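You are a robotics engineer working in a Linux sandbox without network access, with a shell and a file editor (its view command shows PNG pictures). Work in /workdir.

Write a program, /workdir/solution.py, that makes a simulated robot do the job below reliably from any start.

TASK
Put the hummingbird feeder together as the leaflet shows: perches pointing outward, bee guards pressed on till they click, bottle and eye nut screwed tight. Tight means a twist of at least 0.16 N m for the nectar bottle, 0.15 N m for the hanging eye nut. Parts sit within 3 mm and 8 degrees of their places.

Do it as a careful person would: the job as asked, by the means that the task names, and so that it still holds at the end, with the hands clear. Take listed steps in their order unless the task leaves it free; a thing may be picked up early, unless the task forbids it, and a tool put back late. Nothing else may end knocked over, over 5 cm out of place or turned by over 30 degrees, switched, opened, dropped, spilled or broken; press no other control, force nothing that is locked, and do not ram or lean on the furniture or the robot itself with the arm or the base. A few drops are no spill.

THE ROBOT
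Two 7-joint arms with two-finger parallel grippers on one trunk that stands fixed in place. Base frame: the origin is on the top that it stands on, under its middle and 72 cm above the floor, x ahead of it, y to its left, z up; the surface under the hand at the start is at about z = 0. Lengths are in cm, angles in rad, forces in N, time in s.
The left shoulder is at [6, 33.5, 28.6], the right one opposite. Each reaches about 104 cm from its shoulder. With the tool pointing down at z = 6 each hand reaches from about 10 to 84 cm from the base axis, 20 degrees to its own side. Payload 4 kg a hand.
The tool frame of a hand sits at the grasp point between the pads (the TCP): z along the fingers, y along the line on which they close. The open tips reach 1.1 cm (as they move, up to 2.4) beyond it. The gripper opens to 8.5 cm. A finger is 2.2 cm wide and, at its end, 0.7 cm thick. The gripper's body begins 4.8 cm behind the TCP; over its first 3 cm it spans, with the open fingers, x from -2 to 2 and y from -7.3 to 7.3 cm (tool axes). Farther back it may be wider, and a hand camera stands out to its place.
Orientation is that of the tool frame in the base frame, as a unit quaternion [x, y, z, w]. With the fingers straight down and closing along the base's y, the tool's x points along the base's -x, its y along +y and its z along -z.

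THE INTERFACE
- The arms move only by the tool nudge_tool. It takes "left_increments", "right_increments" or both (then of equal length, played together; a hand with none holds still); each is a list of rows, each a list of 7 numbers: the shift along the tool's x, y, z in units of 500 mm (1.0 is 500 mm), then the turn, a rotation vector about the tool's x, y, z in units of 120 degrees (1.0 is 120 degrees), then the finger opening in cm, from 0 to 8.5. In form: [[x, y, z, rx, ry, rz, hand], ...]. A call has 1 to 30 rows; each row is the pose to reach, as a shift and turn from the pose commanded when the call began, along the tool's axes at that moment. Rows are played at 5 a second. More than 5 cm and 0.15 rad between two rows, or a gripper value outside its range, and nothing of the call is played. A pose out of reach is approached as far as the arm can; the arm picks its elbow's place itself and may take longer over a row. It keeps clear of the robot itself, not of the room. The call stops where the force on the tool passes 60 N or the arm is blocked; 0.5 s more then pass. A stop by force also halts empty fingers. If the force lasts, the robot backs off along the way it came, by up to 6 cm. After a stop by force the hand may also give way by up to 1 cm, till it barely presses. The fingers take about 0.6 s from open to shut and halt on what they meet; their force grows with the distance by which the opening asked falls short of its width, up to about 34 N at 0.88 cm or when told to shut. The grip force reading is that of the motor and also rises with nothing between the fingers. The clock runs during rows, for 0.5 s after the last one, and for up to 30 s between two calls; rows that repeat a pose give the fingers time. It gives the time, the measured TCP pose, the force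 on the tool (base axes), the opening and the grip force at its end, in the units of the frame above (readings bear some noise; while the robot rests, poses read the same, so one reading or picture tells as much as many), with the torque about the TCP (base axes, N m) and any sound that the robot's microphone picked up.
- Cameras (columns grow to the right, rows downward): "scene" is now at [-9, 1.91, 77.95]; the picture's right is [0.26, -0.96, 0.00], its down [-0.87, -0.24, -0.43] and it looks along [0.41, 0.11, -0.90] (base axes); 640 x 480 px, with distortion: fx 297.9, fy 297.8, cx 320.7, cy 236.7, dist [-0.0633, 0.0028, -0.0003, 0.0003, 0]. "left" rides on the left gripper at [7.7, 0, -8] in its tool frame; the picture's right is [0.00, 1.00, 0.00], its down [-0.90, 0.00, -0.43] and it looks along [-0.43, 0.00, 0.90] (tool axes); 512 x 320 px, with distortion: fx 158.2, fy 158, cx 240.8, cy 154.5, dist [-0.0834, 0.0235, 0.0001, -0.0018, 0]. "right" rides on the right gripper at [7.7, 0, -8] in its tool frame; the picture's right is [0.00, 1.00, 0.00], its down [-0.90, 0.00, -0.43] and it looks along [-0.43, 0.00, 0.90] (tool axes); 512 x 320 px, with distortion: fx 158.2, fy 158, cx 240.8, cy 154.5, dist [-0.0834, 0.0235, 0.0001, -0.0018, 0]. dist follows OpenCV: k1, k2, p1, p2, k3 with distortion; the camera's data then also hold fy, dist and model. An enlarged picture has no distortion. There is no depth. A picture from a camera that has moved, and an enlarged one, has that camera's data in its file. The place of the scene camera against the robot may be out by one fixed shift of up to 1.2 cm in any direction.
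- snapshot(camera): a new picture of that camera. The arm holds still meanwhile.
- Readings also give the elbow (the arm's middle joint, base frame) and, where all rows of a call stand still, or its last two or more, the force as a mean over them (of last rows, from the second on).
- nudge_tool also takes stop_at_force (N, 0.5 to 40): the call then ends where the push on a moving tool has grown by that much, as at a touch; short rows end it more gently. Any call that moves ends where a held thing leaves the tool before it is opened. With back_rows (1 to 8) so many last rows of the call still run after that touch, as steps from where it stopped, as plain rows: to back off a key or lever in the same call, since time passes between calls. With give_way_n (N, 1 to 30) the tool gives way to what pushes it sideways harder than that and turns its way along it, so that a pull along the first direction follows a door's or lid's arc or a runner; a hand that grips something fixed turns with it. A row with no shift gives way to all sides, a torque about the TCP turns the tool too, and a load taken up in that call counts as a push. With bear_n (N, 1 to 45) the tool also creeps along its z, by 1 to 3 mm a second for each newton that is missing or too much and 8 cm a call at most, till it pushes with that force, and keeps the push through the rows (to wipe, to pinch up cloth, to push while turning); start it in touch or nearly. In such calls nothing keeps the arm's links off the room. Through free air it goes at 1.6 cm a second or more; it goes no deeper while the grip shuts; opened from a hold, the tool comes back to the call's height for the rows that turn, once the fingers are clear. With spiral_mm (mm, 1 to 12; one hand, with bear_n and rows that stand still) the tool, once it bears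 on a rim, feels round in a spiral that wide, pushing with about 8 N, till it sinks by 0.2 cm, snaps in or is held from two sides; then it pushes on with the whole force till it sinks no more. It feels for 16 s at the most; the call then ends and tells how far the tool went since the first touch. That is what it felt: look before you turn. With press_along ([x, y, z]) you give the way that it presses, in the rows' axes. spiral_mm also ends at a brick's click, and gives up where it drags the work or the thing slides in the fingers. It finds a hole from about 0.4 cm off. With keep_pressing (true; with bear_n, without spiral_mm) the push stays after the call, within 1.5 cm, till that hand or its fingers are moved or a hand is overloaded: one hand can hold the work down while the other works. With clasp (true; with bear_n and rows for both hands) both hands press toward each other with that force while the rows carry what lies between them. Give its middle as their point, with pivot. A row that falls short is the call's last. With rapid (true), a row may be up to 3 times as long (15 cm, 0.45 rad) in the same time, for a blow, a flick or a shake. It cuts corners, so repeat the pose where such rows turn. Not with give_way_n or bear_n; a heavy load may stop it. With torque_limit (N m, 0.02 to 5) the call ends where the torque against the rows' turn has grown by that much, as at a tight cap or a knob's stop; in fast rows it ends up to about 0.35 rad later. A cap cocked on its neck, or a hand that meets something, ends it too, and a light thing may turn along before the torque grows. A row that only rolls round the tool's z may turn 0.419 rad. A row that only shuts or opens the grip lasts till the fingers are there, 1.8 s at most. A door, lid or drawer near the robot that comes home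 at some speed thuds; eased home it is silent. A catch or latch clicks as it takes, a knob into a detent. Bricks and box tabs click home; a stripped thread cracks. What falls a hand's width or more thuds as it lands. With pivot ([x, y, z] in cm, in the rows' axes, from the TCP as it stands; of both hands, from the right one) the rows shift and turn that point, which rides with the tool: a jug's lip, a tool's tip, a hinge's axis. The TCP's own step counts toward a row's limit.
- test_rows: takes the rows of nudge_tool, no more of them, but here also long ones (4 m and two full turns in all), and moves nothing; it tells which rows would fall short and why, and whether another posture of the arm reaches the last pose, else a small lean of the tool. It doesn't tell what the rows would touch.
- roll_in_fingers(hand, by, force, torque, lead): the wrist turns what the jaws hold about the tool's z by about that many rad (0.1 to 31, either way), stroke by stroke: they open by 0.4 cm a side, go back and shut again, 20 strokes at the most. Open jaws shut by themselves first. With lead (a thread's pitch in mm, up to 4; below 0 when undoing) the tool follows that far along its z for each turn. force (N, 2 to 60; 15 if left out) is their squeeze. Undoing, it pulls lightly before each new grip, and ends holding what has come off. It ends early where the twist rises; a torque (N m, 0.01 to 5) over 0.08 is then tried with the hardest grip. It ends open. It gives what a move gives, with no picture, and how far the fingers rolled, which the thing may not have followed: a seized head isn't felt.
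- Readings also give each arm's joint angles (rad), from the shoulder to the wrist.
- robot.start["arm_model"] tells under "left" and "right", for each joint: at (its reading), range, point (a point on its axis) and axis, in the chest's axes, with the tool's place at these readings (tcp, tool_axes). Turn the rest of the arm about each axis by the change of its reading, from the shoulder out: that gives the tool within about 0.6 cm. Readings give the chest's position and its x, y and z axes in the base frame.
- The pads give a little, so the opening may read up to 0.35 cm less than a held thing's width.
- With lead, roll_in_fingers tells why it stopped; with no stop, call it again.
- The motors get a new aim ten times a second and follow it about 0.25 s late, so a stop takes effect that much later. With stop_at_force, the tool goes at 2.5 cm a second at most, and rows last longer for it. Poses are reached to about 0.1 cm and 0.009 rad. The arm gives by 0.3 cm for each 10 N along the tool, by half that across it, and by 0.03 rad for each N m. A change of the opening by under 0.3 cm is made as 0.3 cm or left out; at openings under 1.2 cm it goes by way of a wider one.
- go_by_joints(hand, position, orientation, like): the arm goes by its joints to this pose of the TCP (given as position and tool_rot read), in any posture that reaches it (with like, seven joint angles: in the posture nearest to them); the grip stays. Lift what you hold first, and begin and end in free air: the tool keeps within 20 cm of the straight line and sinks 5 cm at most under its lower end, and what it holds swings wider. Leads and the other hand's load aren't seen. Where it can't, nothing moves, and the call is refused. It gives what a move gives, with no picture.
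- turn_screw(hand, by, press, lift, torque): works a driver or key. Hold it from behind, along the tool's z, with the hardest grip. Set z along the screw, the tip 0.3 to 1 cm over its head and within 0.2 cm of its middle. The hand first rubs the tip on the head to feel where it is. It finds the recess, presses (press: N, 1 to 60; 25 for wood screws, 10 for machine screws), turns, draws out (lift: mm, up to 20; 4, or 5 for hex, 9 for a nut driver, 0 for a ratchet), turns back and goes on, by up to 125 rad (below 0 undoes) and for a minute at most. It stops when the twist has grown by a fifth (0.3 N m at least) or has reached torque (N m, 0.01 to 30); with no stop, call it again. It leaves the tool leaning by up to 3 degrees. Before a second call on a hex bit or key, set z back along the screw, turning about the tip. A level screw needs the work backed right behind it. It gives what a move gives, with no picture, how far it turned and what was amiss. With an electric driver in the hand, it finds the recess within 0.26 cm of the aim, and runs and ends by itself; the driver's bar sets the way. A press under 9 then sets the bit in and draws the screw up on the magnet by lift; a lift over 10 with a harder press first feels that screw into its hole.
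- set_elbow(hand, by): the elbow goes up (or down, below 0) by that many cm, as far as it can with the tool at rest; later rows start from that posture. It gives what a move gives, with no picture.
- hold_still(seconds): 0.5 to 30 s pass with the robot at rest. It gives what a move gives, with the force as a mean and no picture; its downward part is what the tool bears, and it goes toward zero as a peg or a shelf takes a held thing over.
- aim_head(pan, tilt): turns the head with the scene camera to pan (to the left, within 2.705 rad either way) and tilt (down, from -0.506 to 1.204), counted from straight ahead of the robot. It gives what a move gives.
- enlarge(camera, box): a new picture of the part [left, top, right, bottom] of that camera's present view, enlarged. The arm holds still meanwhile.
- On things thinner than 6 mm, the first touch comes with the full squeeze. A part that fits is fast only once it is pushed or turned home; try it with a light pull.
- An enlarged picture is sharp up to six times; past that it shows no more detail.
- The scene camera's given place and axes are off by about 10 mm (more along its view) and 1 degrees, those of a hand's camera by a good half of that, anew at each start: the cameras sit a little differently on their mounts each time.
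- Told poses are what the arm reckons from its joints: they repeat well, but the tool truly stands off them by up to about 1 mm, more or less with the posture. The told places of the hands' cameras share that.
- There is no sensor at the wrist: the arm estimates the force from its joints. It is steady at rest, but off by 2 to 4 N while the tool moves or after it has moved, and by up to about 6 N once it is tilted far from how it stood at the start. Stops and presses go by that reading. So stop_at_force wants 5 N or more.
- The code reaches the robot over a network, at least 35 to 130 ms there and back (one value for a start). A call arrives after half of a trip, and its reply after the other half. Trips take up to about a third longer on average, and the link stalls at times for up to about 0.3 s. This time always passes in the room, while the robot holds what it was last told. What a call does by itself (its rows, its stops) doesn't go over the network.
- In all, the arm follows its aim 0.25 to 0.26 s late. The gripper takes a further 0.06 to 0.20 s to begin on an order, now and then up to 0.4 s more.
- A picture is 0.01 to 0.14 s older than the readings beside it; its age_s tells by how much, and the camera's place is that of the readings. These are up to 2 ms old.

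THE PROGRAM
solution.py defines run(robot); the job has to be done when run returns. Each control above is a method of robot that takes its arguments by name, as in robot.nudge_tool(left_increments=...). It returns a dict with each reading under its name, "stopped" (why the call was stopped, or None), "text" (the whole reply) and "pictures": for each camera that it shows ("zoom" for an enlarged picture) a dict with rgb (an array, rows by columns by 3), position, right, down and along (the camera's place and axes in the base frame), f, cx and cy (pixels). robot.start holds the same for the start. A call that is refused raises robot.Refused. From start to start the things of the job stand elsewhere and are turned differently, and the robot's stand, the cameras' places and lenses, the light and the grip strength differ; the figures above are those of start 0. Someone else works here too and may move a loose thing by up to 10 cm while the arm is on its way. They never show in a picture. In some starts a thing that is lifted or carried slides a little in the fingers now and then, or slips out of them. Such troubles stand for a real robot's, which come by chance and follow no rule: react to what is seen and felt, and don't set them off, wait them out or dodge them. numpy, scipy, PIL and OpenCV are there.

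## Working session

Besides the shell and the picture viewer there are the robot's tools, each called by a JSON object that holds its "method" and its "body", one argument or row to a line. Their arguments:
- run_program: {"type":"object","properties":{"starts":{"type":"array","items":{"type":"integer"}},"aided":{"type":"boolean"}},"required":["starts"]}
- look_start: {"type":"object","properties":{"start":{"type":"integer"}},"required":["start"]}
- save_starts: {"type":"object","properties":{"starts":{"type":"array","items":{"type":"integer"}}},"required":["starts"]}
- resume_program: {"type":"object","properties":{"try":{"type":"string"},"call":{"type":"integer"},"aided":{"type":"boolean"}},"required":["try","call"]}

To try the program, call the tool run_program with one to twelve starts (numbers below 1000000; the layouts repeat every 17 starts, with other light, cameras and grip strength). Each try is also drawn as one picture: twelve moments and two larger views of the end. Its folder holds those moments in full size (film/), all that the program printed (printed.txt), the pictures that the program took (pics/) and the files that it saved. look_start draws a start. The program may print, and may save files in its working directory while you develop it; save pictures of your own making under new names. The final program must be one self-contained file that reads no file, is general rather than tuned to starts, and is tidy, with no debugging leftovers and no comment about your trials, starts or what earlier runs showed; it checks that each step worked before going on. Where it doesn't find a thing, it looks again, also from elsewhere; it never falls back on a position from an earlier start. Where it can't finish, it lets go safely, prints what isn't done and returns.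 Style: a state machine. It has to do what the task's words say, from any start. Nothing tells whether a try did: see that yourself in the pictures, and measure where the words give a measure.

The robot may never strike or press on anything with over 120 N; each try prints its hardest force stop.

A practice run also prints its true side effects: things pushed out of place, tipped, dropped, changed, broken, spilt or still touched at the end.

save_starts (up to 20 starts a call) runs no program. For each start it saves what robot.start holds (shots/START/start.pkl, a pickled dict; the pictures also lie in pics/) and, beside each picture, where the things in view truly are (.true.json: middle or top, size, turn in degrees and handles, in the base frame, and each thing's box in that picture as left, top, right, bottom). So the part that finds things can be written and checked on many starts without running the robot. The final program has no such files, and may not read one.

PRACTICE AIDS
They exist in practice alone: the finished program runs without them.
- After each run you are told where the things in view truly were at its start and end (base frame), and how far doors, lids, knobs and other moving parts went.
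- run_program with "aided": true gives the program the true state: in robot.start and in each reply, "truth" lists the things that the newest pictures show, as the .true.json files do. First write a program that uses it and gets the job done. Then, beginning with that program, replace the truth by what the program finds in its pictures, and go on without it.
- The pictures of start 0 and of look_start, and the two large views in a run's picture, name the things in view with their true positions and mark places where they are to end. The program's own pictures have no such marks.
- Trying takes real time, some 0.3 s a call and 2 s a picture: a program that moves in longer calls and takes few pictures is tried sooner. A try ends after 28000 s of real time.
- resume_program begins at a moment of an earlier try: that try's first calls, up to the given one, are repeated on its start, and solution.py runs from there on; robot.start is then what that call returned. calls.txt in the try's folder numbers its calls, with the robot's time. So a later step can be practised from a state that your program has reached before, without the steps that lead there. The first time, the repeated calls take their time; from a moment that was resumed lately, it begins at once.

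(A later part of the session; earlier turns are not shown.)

```bash
cd /workdir; wc -l src/*.py; cat src/j_job.py
```

```text
   124 src/a_frames.py
   104 src/b_solids.py
   193 src/c_parts.py
   176 src/d_kin.py
   400 src/e_vision.py
   351 src/f_finding.py
   197 src/g_robot.py
   187 src/h_world.py
   401 src/i_plan.py
   661 src/j_job.py
  2794 total


# ---------------------------------------------------------------- the job

BEARING, TIGHT = 22.0, 0.25


class Thread:
    """How a part is screwed on: its thread's pitch and length, and where and how wide the fingers take it."""

    def __init__(self, pitch, length, tips, width, opening):
        self.lead, self.travel = pitch / (2 * PI), 2 * PI * length / pitch
        self.width, self.opening = width, opening
        self.grasp = shift(0, 0, tips + tip_reach(width)) @ pointing(PI / 2)


class Step:
    """A step of the leaflet: the parts' seats in the basin's frame, and how the parts go in.

    entry: how far above its seat a part meets the feeder.
    lean: how far the tool may lean there, in degrees.
    rest: how far above its seat it stands before it is pressed or screwed home.
    """

    def __init__(self, kind, circle, height, entry, lean, rest=0.0, thread=None):
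        self.kind, self.entry, self.lean, self.rest, self.thread = kind, entry, lean * DEG, rest, thread
        self.seats = [turn(Z * k * FIFTH) @ shift(circle, 0, height) for k in range(kind.count)]


STEPS = (Step(COVER, 0, 2.0, 2.1, 52),
         Step(FLOWER, TUBE_CIRCLE, 2.4, 1.7, 42),
         Step(GUARD, TUBE_CIRCLE, 3.35, 0.85, 52, 0.2),
         Step(PERCH, SOCKET_CIRCLE, 1.8, 1.2, 40),
         Step(BOTTLE, 0, 2.0, 1.39, 62, 0.9, Thread(0.3, 0.9, 10.9, 5.55, 7.6)),
         Step(MOAT, 0, 15.2, 3.15, 45),
         Step(NUT, 0, 17.3, 1.15, 12, 0.92, Thread(0.15, 0.92, 1.7, 0.47, 3.8)))
SEATS = [(step, k) for step in STEPS for k in range(step.kind.count)]


class Job:
    """The state machine. Each state is a method that returns the next one, or None at the end."""

    def __init__(self, robot):
        self.body = Body(robot)
        self.world = World(self.body.trunk)
        self.pilot = Pilot(self.body, self.world)
        self.todo, self.doubted = list(SEATS), set()
        self.part = self.plan = self.overview = None
        self.errand = self.fast = self.ready = self.inspected = False
        self.count, self.troubles = collections.Counter(), 0
        self.looks = collections.defaultdict(list)
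        self.turned, self.idle = 0.0, []

    def run(self, state):
        while state:
            try:
                state = state()
            except (Trouble, ValueError, IndexError, cv2.error) as trouble:
                print("Trouble:", trouble)
                self.troubles += 1
                state = self.recover if self.troubles < 30 else self.give_up if self.troubles < 33 else None

    def tried(self, what):
        """Counts a try, and tells how many there were since the last part went home."""
        self.count[what] += 1
        return self.count[what]

    @property
    def step(self):
        return self.todo[0][0]

    def seats(self):
        """The empty seats of the present step, in the base frame; they head the list."""
        return [self.world.basin.pose @ step.seats[k] for step, k in self.todo if step is self.step]

    def entry_of(self, part):
        """The entry of the list that stands for the seat nearest to a part."""
        return self.todo[norm(np.array(self.seats())[:, :3, 3] - part.pose[:3, 3]).argmin()]

    def seat_goal(self):
        """The empty seats as a goal; those that may not be empty after all come last."""
        seats, twins = self.seats(), self.step.kind.twins
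        costs = [2.0 * (entry in self.doubted) for entry in self.todo[:len(seats)] for _ in twins]
        return Goal([seat @ twin for seat in seats for twin in twins], self.step, costs)

    def seat_near(self, pose):
        return self.step.kind.twin_near(min(self.seats(), key=lambda seat: gap(seat, pose)[0]), pose)

    def arms_for(self, *points):
        """The arms, the one that works more easily at the points first."""
        def strain(arm):
            distances = np.array([norm((point - arm.chain.shoulder)[:2]) for point in points])
            return np.sum(np.maximum(np.abs(distances - 49) - 19, 0)) + 0.05 * distances.sum() + 3 * arm.parked

        return sorted(self.body.arms, key=strain)

    def face(self, point, arms, earlier=(), besides=()):
        """Takes the first of the arms that can do so to a view of a point, and returns it."""
        for arm in arms:
            if self.pilot.face(arm, point, earlier, besides):
                return arm
        raise Trouble(f"no camera gets a view of {point.round()}")

    def looks_at(self, point):
        """The camera poses from which a place was looked at before."""
        return self.looks[tuple(np.rint(point[:2] / 8))]

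    def sight_feeder(self, arm):
        """Makes sure of the feeder's pose, looking from elsewhere if need be; tells whether the arm stayed put."""
        basin, others, earlier = self.world.basin, [arm.load] if arm.load else [], []
        if self.world.track_feeder(arm.photograph(basin.middle, 11), others):
            return True
        while not self.world.find_feeder(arm.photograph(basin.middle, 30), others):
            earlier.append(arm.pose @ arm.mount)
            if len(earlier) > 4:
                raise Trouble("the feeder is not to be found")
            self.face(basin.middle + 12 * Z, [arm], earlier, self.world.feeder)
        return not earlier

    # ------------------------------------------------------------ getting to know the table

    def survey(self):
        """Finds the table, the leaflet, the basin and other large things with the scene camera."""
        for arm in self.body.arms:
            self.pilot.park(arm)
        view = self.overview = self.body.overview(0.3 * np.sin(2 * self.troubles))
        table = find_table(view)
        leaflet = table and find_leaflet(view, table)
        if not leaflet:
            raise Trouble("the table or the leaflet is not in view")
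        spots = grid(table.middle, 76, 0.7)
        basin = find_basin(view, spots[on_table(table, spots, 6)], [leaflet])
        if not basin or basin.score < 0.3:
            raise Trouble("the basin is not in view")
        self.world.feeder, self.world.things = [basin], []
        self.world.set_table(table, leaflet, [arm.chain.shoulder for arm in self.body.arms])
        self.world.observe(view, (COVER, BOTTLE, RACK, STAND, MOAT))
        for thing in self.world.all_but():
            thing.doubt = 3.0
        self.pilot.choose_homes()
        return self.calibrate

    def calibrate(self):
        """Learns how each hand's camera truly sits, from views of the basin."""
        basin, marks = self.world.basin, {thing: thing.middle for thing in self.world.all_but()}
        for arm in self.arms_for(basin.middle)[::-1]:
            views, poses, arm.eye = [], [], Eye()
            for _ in range(4):
                self.face(basin.middle, [arm], [view.pose for view in views], [basin])
                self.body.rest()
                views.append(arm.photograph(basin.middle, 12.5))
                poses.append(sight_basin(views[-1], basin))
                basin.pose = shift(*poses[-1][:2, 3], 0) @ turn(Z * heading(poses[-1]))
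            if not calibrate_eye(arm.eye, views, poses, basin):
                raise Trouble("the views of the basin do not agree")
        basin.doubt = 0.1
        for thing in [thing for thing in self.world.things if thing.kind in (COVER, RACK, STAND, MOAT)]:
            if thing.doubt > 1:
                arm = self.face(thing.middle, self.arms_for(thing.middle), besides=[thing])
                self.world.observe(arm.photograph(thing.middle, max(thing.solid.radius + 3, 11)), (COVER, BOTTLE, RACK, STAND, MOAT))
        pairs = [(self.overview.project(mark), thing.middle) for thing, mark in marks.items()
                 if thing.doubt < 1 and thing in self.world.all_but()]
        aim_eye(self.overview, *map(np.array, zip(*pairs)))
        return self.take_stock

    def take_stock(self):
        """Finds the loose parts in the scene camera's view, now that the hands have shown how it sits."""
        view, self.overview = self.overview, None
        table = find_table(view)
        leaflet = find_leaflet(view, table) or self.world.of(LEAFLET)[0]
        self.world.set_table(table, leaflet, [arm.chain.shoulder for arm in self.body.arms])
        self.pilot.choose_homes()
        leaflet.doubt, self.ready = 1.0, True
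        self.world.things = [thing for thing in self.world.things if thing.doubt < 2 or thing.kind in FURNITURE]
        self.world.observe(view)
        cells = grid(table.middle, 76, 4)
        self.world.cells = cells[on_table(table, cells, 2)] + 0.5 * Z
        self.world.visits = 0.5 * self.world.in_sight(view, self.world.cells)
        return self.choose

    # ------------------------------------------------------------ one part after the other

    def choose(self):
        """Picks the next part to work on, or looks for one."""
        if not self.todo:
            return self.finish if self.inspected else self.inspect
        if self.tried("choice") > 45 or self.body.reading["time"] > 4500:
            return self.give_up
        if self.count["choice"] % 5 == 3 and any(step is self.step for step, _ in self.doubted):
            return self.recheck
        known = self.world.of(self.step.kind)
        if not known or self.count["choice"] % 3 and all(part.failures > 1 for part in known):
            return self.resurvey if self.tried("search") % 12 == 4 else self.search
        self.part = min(known, key=lambda part: 15 * part.failures + 0.2 * norm(part.middle - self.world.basin.middle)
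                        + 4 * self.arms_for(part.middle, self.world.basin.middle)[0].parked - 10 * (part is self.part))
        self.errand = False
        return self.look

    def resurvey(self):
        """Has another look over the whole table."""
        for arm in self.body.arms:
            self.pilot.park(arm)
        self.world.observe(self.body.overview(0.4 * np.sin(2 * self.tried("survey") - 2)))
        return self.choose

    def search(self):
        """Looks for a missing part: at patches of its colour first, then wherever the hands have looked least."""
        world, kind = self.world, self.step.kind
        hints = [(len(self.looks_at(spot)), -k) for k, (hinted, spot) in enumerate(world.hints) if hinted.colour == kind.colour]
        if hints and (min(hints)[0] < 2 or self.count["search"] % 2):
            spot, radius = world.hints.pop(-min(hints)[1])[1], 9
        else:
            closeness = np.exp(-(cdist(world.cells, world.cells) / 9) ** 2)
            spot, radius = world.cells[np.argmax(closeness @ 0.1 ** world.visits)], 13
            world.visits[norm(world.cells - spot) < 7] += 0.3
        self.look_about(spot, radius, self.arms_for(spot), self.looks_at(spot))
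        return self.choose

    def look_about(self, point, radius, arms, earlier, besides=()):
        """Brings what is known about a place up to date; returns the arm that looked."""
        arm = self.face(point, arms, earlier, besides)
        self.body.rest()
        view = arm.photograph(point, radius)
        self.looks_at(point).append(view.pose)
        self.world.observe(view)
        return arm

    def look(self):
        """Has a close look at the part and its neighbours, from two sides if its pose is in doubt."""
        part, world, size = self.part, self.world, self.part.solid.radius
        part.doubt = max(part.doubt, 0.4)
        arm = self.look_about(part.middle, max(10, size + 4), self.arms_for(part.middle, world.basin.middle),
                              self.looks_at(part.middle) * bool(part.failures), [part])
        if part not in world.things:
            return self.choose
        if size < 4:
            first, others = arm.photograph(part.middle, size + 2), neighbours(world.all_but(part), part.middle, 12)
            found = recognise(first, part.kind, part.middle, 0.5, others, [part.pose], 5)
            if found.score > 0.8 * GOOD and (part.kind is PERCH or found.score < 0.65 or not lies_flat(found)):
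                self.face(found.middle, [arm], [first.pose], [part])
                self.body.rest()
                second = arm.photograph(found.middle, size + 3)
                found = best_of_both(first, second, found, others)
            if found.score < GOOD:
                world.things.remove(part)
                world.hints.append((part.kind, part.middle))
                return self.choose
            part.pose = part.kind.lowered(found.pose, max(found.cloud[:, 2].min(), -0.03))
            part.score, part.doubt = found.score, 0.15
        return self.make_plan

    def make_plan(self):
        """Plans to take the part to its seat; failing that, to clear the way or to lay it down more handily."""
        part, pilot, goal = self.part, self.pilot, self.seat_goal()
        arms = self.arms_for(part.middle, self.world.basin.middle)[::-1 if part.failures % 3 == 2 else 1]

        def seat(skip=()):
            return None if self.errand else next(filter(None, (pilot.transfer(arm, part, goal, skip) for arm in arms)), None)

        blockers = self.world.riders(part) or ([] if self.errand else self.squatters(part))
        for attempt in (seat, functools.partial(pilot.set_aside, arms, part)):
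            if not blockers:
                self.plan = attempt()
                if self.plan:
                    return self.pick
                bold = attempt(self.world.loose)
                blockers = pilot.in_the_way(bold, part) if bold else []
        if not blockers or min(thing.failures for thing in blockers) > 1:
            self.plan = pilot.set_aside(arms, part, rough=True)
            if self.plan:
                return self.pick
        part.failures += 1
        if not blockers or self.tried("errand") > 15:
            return self.choose
        self.part = min(blockers, key=lambda thing: thing.failures)
        self.errand = self.part.kind is not self.step.kind
        return self.look

    def squatters(self, part):
        """The loose things that lie on the empty seats, unless the part is one of them."""
        seats = [Thing(self.step.kind, seat) for seat in self.seats()]
        found = [thing for thing in self.world.loose
                 if thing.failures < 3 and any(seat.distance(thing.cloud[::5], 0.3).min() < 0.15 for seat in seats)]
        return [] if part in found else found

    def pick(self):
        """Goes to the part, makes sure that it is still there, grips it and lifts it."""
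        part, plan, arm = self.part, self.plan, self.plan.arm
        arm.grip(plan.pick.opening)
        self.pilot.go(arm, plan.pick.backed)
        self.body.rest()
        planned = part.pose
        there = self.world.track(arm.photograph(part.middle, part.solid.radius + 1), part)
        if not there or np.greater(gap(planned, part.kind.twin_near(part.pose, planned)), (0.45, 0.2)).any():
< truncated lines 307-375 >
... """Measures the held part and the opening below it in one picture; returns the tool's pose for the seat."""
        part, arm, world = self.part, self.plan.arm, self.world
        self.body.rest()
        mouth = seat[:3, 3] + Z * (self.step.entry - 0.5)
        view = arm.photograph(mouth + Z * 1.5, min(part.solid.radius + 2.5, 8))
        before = arm.hold
        if (not arm.measure_load(view, world.all_but())
                or np.greater(gap(part.kind.twin_near(arm.hold, before), before), (0.7, 0.17)).any()):
            raise Trouble(f"the {part.kind.name} has moved in the fingers")
        if part.kind is not COVER:
            motion, score, _ = world.refit_feeder(view.focused(mouth, 2.8), [part], 0.4, SLIDING)
            if score > 0.4:
                seat = motion @ seat
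        return seat @ inverse(arm.hold)

    def insert(self):
        """Puts the part on its seat and lets go, aiming anew if it does not get there."""
        part, plan, arm, step = self.part, self.plan, self.plan.arm, self.step
        seat, clicks = self.seat_near(plan.end), self.body.clicks
        self.turned, self.idle = 0.0, []
        for spiral in (3, 4, 5):
            arm.line(shift(Z * (step.entry + 2.5)) @ seat @ inverse(arm.hold))
            if self.start_thread(seat) if part.kind is NUT else self.lower(seat, spiral):
                arm.release(plan.place.opening)
                clicked = part.kind is GUARD and self.body.clicks > clicks
                self.fast = not step.rest
                spin = heading(inverse(seat) @ part.pose) if step.thread else 0.0
                part.pose, part.doubt = seat @ shift(Z * step.rest) @ turn(Z * spin), 0.1
                self.world.feeder.append(part)
                return self.tick if clicked else self.verify
            arm.line(shift(Z * (step.entry + 1)) @ arm.pose, 0.7)
            arm.check_load()
            self.world.track_feeder(arm.photograph(self.world.basin.middle, 11), [part])
            seat = self.seat_near(seat)
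        self.count["replan"] += 3
        raise Trouble(f"the {part.kind.name} does not go onto its seat")

    def lower(self, seat, spiral):
        """Lowers the held part, feeling for the opening if it catches; tells whether it went in."""
        arm, step, clicks = self.plan.arm, self.step, self.body.clicks
        tool = self.aim(seat)
        if step.thread:
            tool = self.gauge(tool)
        caught = tool[2, 3] + min(step.rest + 0.4, (step.rest + step.entry) / 2)
        arm.line(shift(Z * (step.entry + 0.6)) @ tool, 1.0)
        arm.line(shift(Z * (step.rest - 0.4)) @ tool, 0.15, stop_at_force=7)
        arm.check_load()
        if arm.pose[2, 3] > caught:
            arm.bear(9, spiral_mm=spiral)
            arm.ease()
        return arm.pose[2, 3] < caught or self.body.clicks > clicks

    def gauge(self, tool):
        """Touches the rim of the basin's neck with the bottle; returns the tool's pose, corrected in height."""
        arm, entry = self.plan.arm, self.step.entry
        beside = shift(0.75 * unit(tool[:3, 1] * (1, 1, 0))) @ tool
        arm.line(shift(Z * (entry + 0.7)) @ beside, 1.0)
        arm.line(shift(Z * (entry - 0.8)) @ beside, 0.15, stop_at_force=7)
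        tool = shift(Z * (arm.pose[2, 3] - tool[2, 3] - entry)) @ tool
        arm.line(shift(Z * 0.5) @ arm.pose, 1.0)
        return tool

    def start_thread(self, seat):
        """Sets the held nut on its stud and turns it; tells whether the thread drew it down."""
        arm, step = self.plan.arm, self.step
        back, ahead = self.pilot.leeway(arm, arm.q, seat[:3, 3], arm.width, ())
        run_up = min(max(4.5 - ahead, 0), back - 0.6)
        arm.glide(arm.orbit(seat[:3, 3], -run_up))
        tool = self.aim(seat @ turn(Z * run_up))
        arm.line(shift(Z * (step.entry + 0.5)) @ tool, 1.0)
        arm.line(shift(Z * (step.rest - 0.5)) @ tool, 0.15, stop_at_force=7)
        arm.check_load()
        arm.bear(9)
        start, axis = arm.pose, (arm.pose @ arm.hold)[:3, 3]
        for _ in range(2):
            arm.bear(9, arm.orbit(axis, min(ahead + run_up, 4.5) / 2))
        self.turned = arm.rolled_since(start)
        caught = start[2, 3] - arm.pose[2, 3] > 0.4 * step.thread.lead * self.turned
        arm.ease()
        if not caught:
            arm.glide(arm.orbit(axis, -self.turned - 0.6))
            arm.line(shift(Z * 1.2) @ arm.pose, 0.3)
            arm.glide(arm.orbit(axis, run_up + 0.6))
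        return caught

    def verify(self):
        """Checks in a picture that the part is on its seat, and goes on to fasten it if it needs that."""
        part = self.part
        if self.unconfirmed([part], 3):
            part.doubt = 0.45
            return self.reject
        askew = gap(self.seat_near(part.pose), part.pose)[1] > 6.5 * DEG
        if part.kind is FLOWER and askew and self.tried("askew") < 3:
            return self.reject
        return self.tick if self.fast else self.screw if self.step.thread else self.press

    def tick(self):
        """Strikes the part's seat off the list."""
        part, entry = self.part, self.entry_of(self.part)
        part.pose = frame(part.pose[:3, :3], self.seat_near(part.pose)[:3, 3])
        self.todo.remove(entry)
        self.doubted.discard(entry)
        self.count.clear()
        self.part = None
        return self.choose

    def unconfirmed(self, parts, views):
        """Those of the feeder's parts that no picture shows on their seats, from here or from other sides."""
        arm, earlier = min(self.body.arms, key=lambda arm: arm.parked), []
        while parts and len(earlier) < views:
            if earlier or arm.parked:
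                arm = self.face(parts[0].middle, [arm, arm.other], earlier, parts[:1])
            self.body.rest()
            self.sight_feeder(arm)
            earlier.append(arm.pose @ arm.mount)
            parts = [part for part in parts if not self.is_seated(arm, part)]
        return parts

    def is_seated(self, arm, part):
        """Whether a picture shows a part of the feeder where it should be; notes how a flower is turned there."""
        view = arm.photograph(part.middle, part.solid.radius + 1.5)
        trial, others = Thing(part.kind, part.pose), self.world.all_but(part)
        view = view.around(part.middle, part.solid.radius + 1, 60 / part.solid.radius + 10)
        slide(view, trial, 0.3, others)
        if part.kind is FLOWER:
            best_spin(view, trial, others, 0.1)
        fit([trial.expect(SNUG)], [view], reaches_for(view, trial, 0.2), others)
        found = part.kind.twin_near(trial.pose, part.pose)
        coloured = part.kind is not GUARD or filled(view, trial, others) > 0.35
        seated = (trial.score > 0.4 and trial.seen > 0.25 and coloured
                  and gap(found, part.pose)[0] < 0.4 and angle(found[:3, 2], Z) < 9 * DEG)
        if seated and part.kind is FLOWER:
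            part.pose = part.pose @ turn(Z * heading(inverse(part.pose) @ found))
        return seated

    def reject(self):
        """Counts a part that is not properly on its seat among the loose ones again."""
        part = self.part
        self.doubted.add(self.entry_of(part))
        self.world.feeder.remove(part)
        self.world.things.append(part)
        self.world.hints.append((part.kind, part.middle))
        part.failures += 1
        return self.look if part.doubt > 0.3 else self.make_plan

    def recheck(self):
        """Looks whether a seat that counts as empty has its part after all."""
        world, step, middle = self.world, self.step, self.world.basin.middle
        arm = self.face(middle, self.arms_for(middle), self.looks_at(middle), world.feeder)
        self.looks_at(middle).append(arm.pose @ arm.mount)
        self.body.rest()
        self.sight_feeder(arm)
        for seat in self.seats():
            part = Thing(step.kind, seat @ shift(Z * step.rest))
            if self.is_seated(arm, part):
                world.things = [thing for thing in world.things if not clashes(thing, [part])]
                world.feeder.append(part)
                self.part, self.fast = part, not step.rest
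                return self.verify
        return self.choose

    def press(self):
        """Pushes a bee guard home with the shut finger tips; if it does not click, once more and harder."""
        part, clicks, again = self.part, self.body.clicks, self.tried("press") > 1
        top = shift(part.pose[:3, 3] + Z * (part.solid.high[2] + tip_reach(0)))
        tools = [top @ pointing(k * PI / 4) for k in range(8)]
        arm, tool = self.pilot.stand_over(self.arms_for(part.middle), tools, 0, [part], 4)
        self.body.rest()
        before = part.middle
        self.world.track_feeder(arm.photograph(self.world.basin.middle, 11))
        tool = shift(part.middle - before) @ tool
        arm.line(shift(Z * 0.6) @ tool, 1.0)
        arm.bear(38 if again else 28, [arm.pose] * 12)
        arm.line(shift(Z * BACK) @ tool)
        arm.grip(3)
        self.fast = again
        return self.tick if self.body.clicks > clicks else self.verify

    def screw(self):
        """Turns the part by half turns until it is tight."""
        part, thread, before = self.part, self.step.thread, self.part.pose
        tools = [part.pose @ twin @ thread.grasp for twin in part.kind.twins]
        arm, tool = self.pilot.stand_over(self.arms_for(part.middle), tools, thread.opening, [part], 8, PI + 0.3)
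        self.body.rest()
        if self.tried("stand") % 3 and not (self.sight_feeder(arm) and gap(before, part.pose)[0] < 1.5):
            return self.screw
        blocked = arm.line(part.pose @ inverse(before) @ tool, 0.5, stop_at_force=9)["stopped"]
        back, ahead = self.pilot.leeway(arm, arm.q, part.pose[:3, 3], thread.opening, [part])
        span = (ahead - back + PI) / 2
        for _ in range(0 if blocked else int(max(thread.travel - self.turned, 0) / PI) + 5):
            poses = [arm.pose]
            if span < 0.5:
                poses += [shift(Z * 1.5) @ pose for pose in (arm.pose, *arm.roll(-PI, 0.25))]
                span += PI
            level = shift(Z * (part.pose @ thread.grasp - poses[-1])[2, 3]) @ poses[-1]
            arm.opening = thread.opening
            arm.glide(poses + between(poses[-1], level, 0.8))
            arm.grip(0)
            if abs(arm.width - thread.width) > 0.4:
                break
            span -= self.stroke(arm, span)
            if self.fast:
                break
        arm.grip(thread.opening)
        arm.line(shift(Z * 8) @ arm.pose)
        if not self.fast:
            self.turned = min(self.turned, thread.travel / 2)
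            raise Trouble(f"the {part.kind.name} could not be screwed tight")
        self.body.rest()
        self.sight_feeder(arm)
        return self.tick

    def stroke(self, arm, span):
        """Turns the gripped part clockwise by up to `span`, bearing down so that the feeder stays; returns the angle."""
        part, thread = self.part, self.step.thread
        arm.bear(BEARING)
        start, done, tight = arm.pose, 0.0, False
        self.idle.append(arm.twist)
        for _ in range(10):
            free = thread.travel - 1.4 - self.turned - done
            poses = arm.roll(min(span - done, free), 0.25) if free > 0.3 else arm.roll(min(span - done, 0.5), 0.1)
            if arm.bear(BEARING, poses, torque_limit=0.3)["stopped"] or arm.twist > np.mean(self.idle) + TIGHT:
                tight = self.measure_twist(arm) > TIGHT
            done = arm.rolled_since(start)
            if tight or span - done < 0.3:
                break
        jammed = tight and self.turned + done < thread.travel - PI and self.tried("jam") < 3
        if jammed:
            arm.bear(BEARING, arm.roll(-done, 0.2))
            done = 0.0
        arm.ease()
        self.turned, self.fast = self.turned + done, tight and not jammed
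        height = self.seats()[0][2, 3] + thread.lead * max(thread.travel - self.turned, 0)
        part.pose = shift(Z * (height - part.pose[2, 3])) @ part.pose @ turn(-Z * done)
        return done

    def measure_twist(self, arm):
        """The twist that the gripped part holds against a little further turning."""
        twists = []
        arm.bear(BEARING)
        for by in (0.1, 0.04, 0.04):
            arm.bear(BEARING, arm.roll(by, 0.05))
            twists.append(arm.twist)
        return np.mean(twists) - np.mean(self.idle)

    def inspect(self):
        """Looks the finished feeder over, and puts back on the list what is no longer on its seat."""
        world, self.inspected = self.world, True
        missing = self.unconfirmed([part for part in world.feeder if part.kind in (GUARD, PERCH)], 6)
        self.todo = [(step, k) for step, k in SEATS for part in missing
                     if part.kind is step.kind and gap(world.basin.pose @ step.seats[k], part.pose)[0] < 1]
        self.doubted = set(self.todo)
        world.feeder = [part for part in world.feeder if part not in missing]
        return self.choose

    def recover(self):
        """After trouble: gets the arms clear, and goes on from how things stand."""
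        for arm in self.body.arms:
            if arm.lost_load:
                lost, arm.load = arm.load, None
                spot = carry(arm.pose @ arm.hold, lost.solid.middle) * (1, 1, 0) + Z
                self.world.hints.append((lost.kind, spot))
                arm.grip(arm.held_width + 1)
                arm.line(shift(Z * 4) @ arm.pose, stop_at_force=10)
                self.look_about(spot, 14, [arm, arm.other], ())
                return self.choose
            if not arm.load and not arm.opening:
                arm.grip(arm.width + 2)
            if self.pilot.room(arm, arm.q[None], arm.width, arm.cargo, other=arm.other.q)[0] < 0:
                arm.line(shift(Z * 4) @ arm.pose, 0.7, stop_at_force=10)
        if not self.ready:
            return self.survey
        if any(arm.load for arm in self.body.arms):
            return self.replan
        if self.part in self.world.feeder:
            return self.tick if self.fast and self.step.thread else self.verify
        if self.part:
            self.part.failures += 1
        return self.choose

    def finish(self):
        for arm in self.body.arms:
            self.pilot.park(arm)

    def give_up(self):
        """Lets go safely, gets the hands out of the way and tells what is not done."""
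        for arm in self.body.arms:
            with contextlib.suppress(Trouble):
                if arm.load:
                    drop = carry(arm.pose @ arm.hold, arm.load.solid.points)[:, 2].min()
                    arm.line(shift(-Z * drop) @ arm.pose, 0.5, stop_at_force=7)
                    arm.release(min(arm.width + 1.5, OPEN))
                self.pilot.park(arm)
        print("Not done:", ", ".join(step.kind.name for step, _ in self.todo))


def run(robot):
    job = Job(robot)
    job.run(job.survey)
```

```bash
cd /workdir; cat st.sh sh.sh tmp/x6.py; cat tmp/devtail.py; cat build.py; cat off.py
```

```text
#!/bin/bash
grep '^\[\|TROUBLE' runs/$1/log.txt | grep -v 'choose\|tick\|carry\|pick\|insert\|verify\|recover' | sed 's/ w=[0-9]*//; s/; the commanded.*//' | awk '{ if ($5=="search"||$5=="recheck"||$5=="resurvey") {printf "%s%s ", $1,substr($5,1,5); nl=1} else { if(nl) print ""; nl=0; print } }' | cut -c1-${2:-200}
#!/bin/bash
# sh.sh RUN fromCP toCP
awk -v a=$2 -v b=$3 '/^\[/{k=substr($1,2,length($1)-2)+0} k>=a&&k<=b' runs/$1/log.txt | grep -v 'None$' | grep -v 'track_feeder True' | grep -v '\] .* \(choose\|tick\) $' | sed 's/; the commanded pose.*//; s/the force on the tool changed by as much as was asked/force/; s/ w=[0-9]*//' | cut -c1-${4:-140}
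def setup(job):
    D.limit=3200; D.wall=5300; D.most=12


# ================================================================ DEV HARNESS
import time, pickle, io, sys, traceback, base64, zlib
np.set_printoptions(precision=2,suppress=True,linewidth=200)
KINDS={k.name:k for k in (*BY_SIZE,BASIN,LEAFLET,TABLE)}
class Pk(pickle.Pickler):
    def persistent_id(s,o):
        if isinstance(o,Kind): return ('kind',o.name)
        if isinstance(o,Step): return ('step',o.kind.name)
        if isinstance(o,Solid):
            for k in KINDS.values():
                if k.solid is o: return ('solid',k.name)
        if isinstance(o,(Spy,View)): return ('none',0)
        if isinstance(o,type) and o.__name__ in ('Job','Body','Arm','World','Pilot','Thing','Eye','Chain','Plan','Goal','Visit'): return ('cls',o.__name__)
class Up(pickle.Unpickler):
    def persistent_load(s,p):
        t,n=p
        return {'kind':lambda:KINDS[n],'solid':lambda:KINDS[n].solid,'step':lambda:[x for x in STEPS if x.kind.name==n][0],'none':lambda:None,'cls':lambda:globals()[n]}[t]()
def dumps(job):
    job.body.reading={k:v for k,v in job.body.reading.items() if k not in('pictures','arm_model','truth')}
    f=io.BytesIO(); Pk(f).dump(job); return f.getvalue()
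def loads(b):
    j=Up(io.BytesIO(b)).load()
    for k,v in dict(doubted=None,inspected=False,turned=0.,idle=[]).items(): j.__dict__.setdefault(k,v)
    j.pilot.__dict__.setdefault('misses',0); j.world.trunk=j.body.trunk
    if not isinstance(j.doubted,set):
        for a in j.body.arms: a.home=PARK
        if j.world.table: j.pilot.choose_homes()
        j.doubted=set(); j.todo=[(st,int(np.argmin([norm((s-x)[:3,3]) for x in st.seats]))) for st,s in j.todo]
        if j.plan: j.plan.rough=False
    return j
class D: t0=time.time(); job=None; pending=[]; out=None; n=0; log=[]; cps=[]; draw=True
def say(*a):
    print(*[f'{x:.2f}' if isinstance(x,(float,np.floating)) else x for x in a],file=D.out); D.out.flush()
def overlay(view,things):
    im=view.rgb[:,:,::-1].clip(0,255).astype(np.uint8).copy()
    for b in things:
        if view.local(b.middle)[2]<2 or not view.shows(view.project(b.middle),-b.solid.radius*view.scale(b.middle)): continue
        o=Outline(view,b,[c for c in things if c is not b],500)
        if not len(o.points): continue
        px=o.locate()[1]
        for (x,y),r in zip(np.rint(px).astype(int),o.rim): im[y,x]=(255,0,255) if r else (255,120,0)
        cv2.putText(im,f'{b.kind.name.split()[-1][:2]}{b.score*100:.0f}',tuple(np.clip(px.max(0),10,view.size-[35,3]).astype(int).tolist()),0,.38,(255,0,0),1)
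    return im
def flush():
    while D.pending and D.draw:
        n,v=D.pending.pop(0); j=D.job
        try:
            im=overlay(v,j.world.all_but()+[a.load for a in j.body.arms if a.load]+([j.world.table] if j.world.table and not v.screens else []))
            cv2.putText(im,f'{n} {D.state}',(2,12),0,.4,(0,255,255),1); cv2.imwrite(f'v{n:04d}.jpg',im)
        except Exception as e: say('overlay',repr(e))
class Spy:
    def __init__(s,robot): s._r=robot; s.start=robot.start; s.Refused=robot.Refused
    def __getattr__(s,name):
        def f(**k):
            flush()
            try: r=getattr(s._r,name)(**k)
            except s.Refused as e:
                say('  REFUSED',name,str(e)[:300]); D.log.append((D.n,name,k,str(e))); raise
            D.n+=1
            D.log.append((D.n,name,k,{a:({c:{x:y for x,y in p.items() if x!='rgb'} for c,p in b.items()} if a=='pictures' else b) for a,b in r.items() if a!='truth'}))
            extra={a:b for a,b in r.items() if not a.startswith(('left_','right_','left j','right j','chest','head','stopped in','hardest','stops so')) and a not in('time','text','pictures','stopped','truth')}
            if name!='enlarge' and (r['stopped'] or extra): say('  ',D.n,name,(r['stopped'] or '')[:110],str(extra)[:400] if extra else '')
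            return r
        return f
def after(cls,name,fn):
    old=getattr(cls,name)
    def new(*a,**k):
        t=time.process_time(); r=old(*a,**k); fn(r,time.process_time()-t,*a,**k); return r
    setattr(cls,name,new)
def p6(T): return np.r_[T[:3,3],rotvec(T[:3,:3])/DEG]
def att(T): return f'{T[:3,3]} tilt {np.arccos(np.clip(T[2,2],-1,1))/DEG:.0f}'
after(Arm,'photograph',lambda r,t,*a:D.pending.append((D.n,r)))
after(Body,'overview',lambda r,t,*a:D.pending.append((D.n,r)))
after(Pilot,'transfer',lambda r,t,s,arm,part,goal,skip=(),rough=None:say('   transfer',arm.name,'seat' if goal.step else 'aside',len(skip),'ROUGH' if rough else '',t,
      r and f'lean {angle(r.pick.tool[:3,2],-Z)/DEG:.0f}>{angle(r.place.tool[:3,2],-Z)/DEG:.0f} w {r.width} open {r.pick.opening:.1f} {r.place.opening:.1f} to {att(r.end)}'))
def wrapd(cls,name,get,label):
    old=getattr(cls,name)
    def new(*a,**k):
        A=get(*a).copy(); r=old(*a,**k); B=get(*a); say('  ',D.n,name,r,label(A,B,*a)); return r
    setattr(cls,name,new)
dl=lambda A,B:np.r_[B[:3,3]-A[:3,3],rotvec(B[:3,:3]@A[:3,:3].T)/DEG]
wrapd(World,'track',lambda s,v,t,*a:t.pose,lambda A,B,s,v,t,*a:f'{dl(A,B)} z {t.cloud[:,2].min():.2f} s {t.score:.2f}')
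after(World,'refit_feeder',lambda r,t,*a:setattr(D,'rf',r[1:]))
wrapd(World,'track_feeder',lambda s,*a:s.basin.pose,lambda A,B,s,*a:f'{dl(A,B)} s {np.array(D.rf)}')
after(World,'refit_feeder',lambda r,t,s,v,o,reach,spread:spread is SLIDING and say('    local',carry(r[0],v.focus[0])-v.focus[0],r[1],r[2]))
def rd(arm,tag):
    say('    ',D.n,tag,'p',arm.pose[:3,3],'q7',arm.q[6],'F',arm.read('contact_force'),'T',np.array2string(arm.read('ft_torque'),precision=3),'w',arm.read('grip_width'))
def dz(arm):
    j=D.job
    if arm.load and j.plan.goal.step and D.state=='insert': return (arm.pose@arm.hold)[:3,3]-j.seat_near(j.plan.end)[:3,3]
_bear=Arm.bear
def bear(s,force,poses=(),**k):
    a=dz(s); r=_bear(s,force,poses,**k)
    if 'spiral_mm' in k: say('    spiral',a,'->',dz(s))
    return r
Arm.bear=bear
_rel=Arm.release
def release(s,o):
    if dz(s) is not None: say('    release at',dz(s))
    _rel(s,o)
Arm.release=release
_fit=fit
def fit(things,*a,**k):
    _fit(things,*a,**k); D.lastfit=things[0]
after(Job,'is_seated',lambda r,t,s,arm,part:say('  ',D.n,'seated',r,dl(part.pose,part.kind.twin_near(D.lastfit.pose,part.pose)),'s',D.lastfit.score,'seen',D.lastfit.seen))
wrapd(Arm,'measure_load',lambda s,*a:s.hold,lambda A,B,s,*a:f'{dl(A,B)} s {s.load.score:.2f} w {s.read("grip_width")} y {carry(B,s.load.solid.middle)[1]:.2f}')
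after(Job,'stroke',lambda r,t,s,arm,span:say('    ',D.n,f'stroke {r:.2f}/{span:.2f} turned {s.turned:.1f} z {s.part.pose[2,3]:.2f} tcp {arm.pose[:3,3]} q7 {arm.q[6]:.2f} idle {s.idle[-1]:.2f} w {arm.width}',s.fast))
after(Job,'measure_twist',lambda r,t,s,arm:say('    ',D.n,'twist',r))
after(Job,'gauge',lambda r,t,s,tool:say('    gauge',r[2,3]-tool[2,3]))
after(Job,'start_thread',lambda r,t,s,seat:say('    thread',r,s.turned,dz(s.plan.arm),[round(c[3][s.plan.arm.name+'_position'][2],2) for c in D.log[-5:]]))
wrapd(World,'find_feeder',lambda s,*a:s.basin.pose,lambda A,B,s,*a:f'{dl(A,B)}')
def state_line(j,name):
    flush(); D.state=name
    D.cps.append((D.n,name,dumps(j)))
    p=j.part
    say(f'[{len(D.cps)-1}] #{D.n} t={j.body.reading["time"]:.0f} cpu={time.process_time():.0f} w={time.time()-D.t0:.0f} {name}',f'{p.kind.name} {att(p.pose)} s {p.score:.2f}' if p and name in('look','make_plan') else '')
def save():
    pickle.dump((D.log,D.cps),open('log.pkl','wb'))
def devrun(j,state):
    while state:
        state_line(j,state.__name__)
        if state.__name__=='choose': save()
        try: state=state()
        except (Trouble, ValueError, IndexError, cv2.error) as e:
            say('TROUBLE',e if isinstance(e,Trouble) else traceback.format_exc()); print('Trouble:',str(e)[:90])
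            j.troubles+=1
            state=j.recover if j.troubles<getattr(D,"most",8) else j.give_up
        if j.body.reading['time']>getattr(D,'limit',2600) or time.time()-D.t0>getattr(D,'wall',4500): say('LIMIT'); print('LIMIT'); break
        if hasattr(D,'stop') and state and D.stop(j,state.__name__): break
    state_line(j,'end')
RESUME=None
def setup(job): pass
def run(robot):
    D.out=open('log.txt','w'); spy=Spy(robot)
    try:
        if RESUME:
            D.n,name,b=RESUME; job=D.job=loads(zlib.decompress(base64.b64decode(b))); job.body.robot=spy; job.body.reading.update(robot.start)
        else:
            job=D.job=Job(spy); name='survey'
        setup(job); devrun(job,getattr(job,name))
    except Exception:
        say(traceback.format_exc()); print(traceback.format_exc()[-600:])
    save()
"""build.py [final] [extra files...] [resume RUN CP]"""
import sys,pickle,base64,zlib
from dev import source
a=sys.argv[1:]; s=source()
if 'final' not in a:
    s+=open('tmp/devtail.py').read()
    for f in a:
        if f.endswith('.py'): s+='\n'+open(f).read()
    if 'resume' in a:
        i=a.index('resume'); n,name,b=pickle.load(open(f'runs/{a[i+1]}/log.pkl','rb'))[1][int(a[i+2])]
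        s+=f'\nRESUME=({n},{name!r},{base64.b64encode(zlib.compress(b))!r})\n'; print('resume at call',n,name)
compile(s,'solution.py','exec'); open('solution.py','w').write(s); print(len(s.splitlines()),'lines')
"""Offline access to dev runs: exec(open('off.py').read())"""
from dev import *
exec(compile(source()+open('/workdir/tmp/devtail.py').read(),'/workdir/tmp/_sol.py','exec'),globals()); open('/workdir/tmp/_sol.py','w').write(source()+open('/workdir/tmp/devtail.py').read()); draw.g=globals()
D.out=sys.stdout; D.draw=False
class Run:
    def __init__(s,name):
        s.dir=glob.glob(f'/workdir/runs/{name}*')[0]; s.log,s.cps=pickle.load(open(s.dir+'/log.pkl','rb'))
        s.calls={n:(nm,k,r) for n,nm,k,r in s.log if not isinstance(r,str)}
        s.files=sorted(glob.glob(s.dir+'/pics/*zoom.png'),key=lambda f:int(f.split('/')[-1].split('_')[0])); s.shots=[n for n,(nm,k,r) in s.calls.items() if nm=='enlarge']
    def job(s,n):
        return loads([c for c in s.cps if c[0]<n][-1][2])
    def cp(s,k): return loads(s.cps[k][2])
    def reading(s,n):
        d={}
        for m in range(max(n-4,min(s.calls)),n+1): d.update(s.calls[m][2])
        return d
    def view(s,n,job=None):
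        job=job or s.job(n); nm,k,r=s.calls[n]; p=dict(r['pictures']['zoom']); f=s.files[s.shots.index(n)]
        assert abs(json.load(open(f[:-4]+'.json'))['f']-p['f'])<1,'index'
        p['rgb']=cv2.imread(f)[:,:,::-1]; job.body.reading.update(s.reading(n))
        arm=job.body.arms[HANDS.index(k['camera'])]; job.body.enlarge=lambda *a:p
        return arm.photograph(np.zeros(3),1),arm
```

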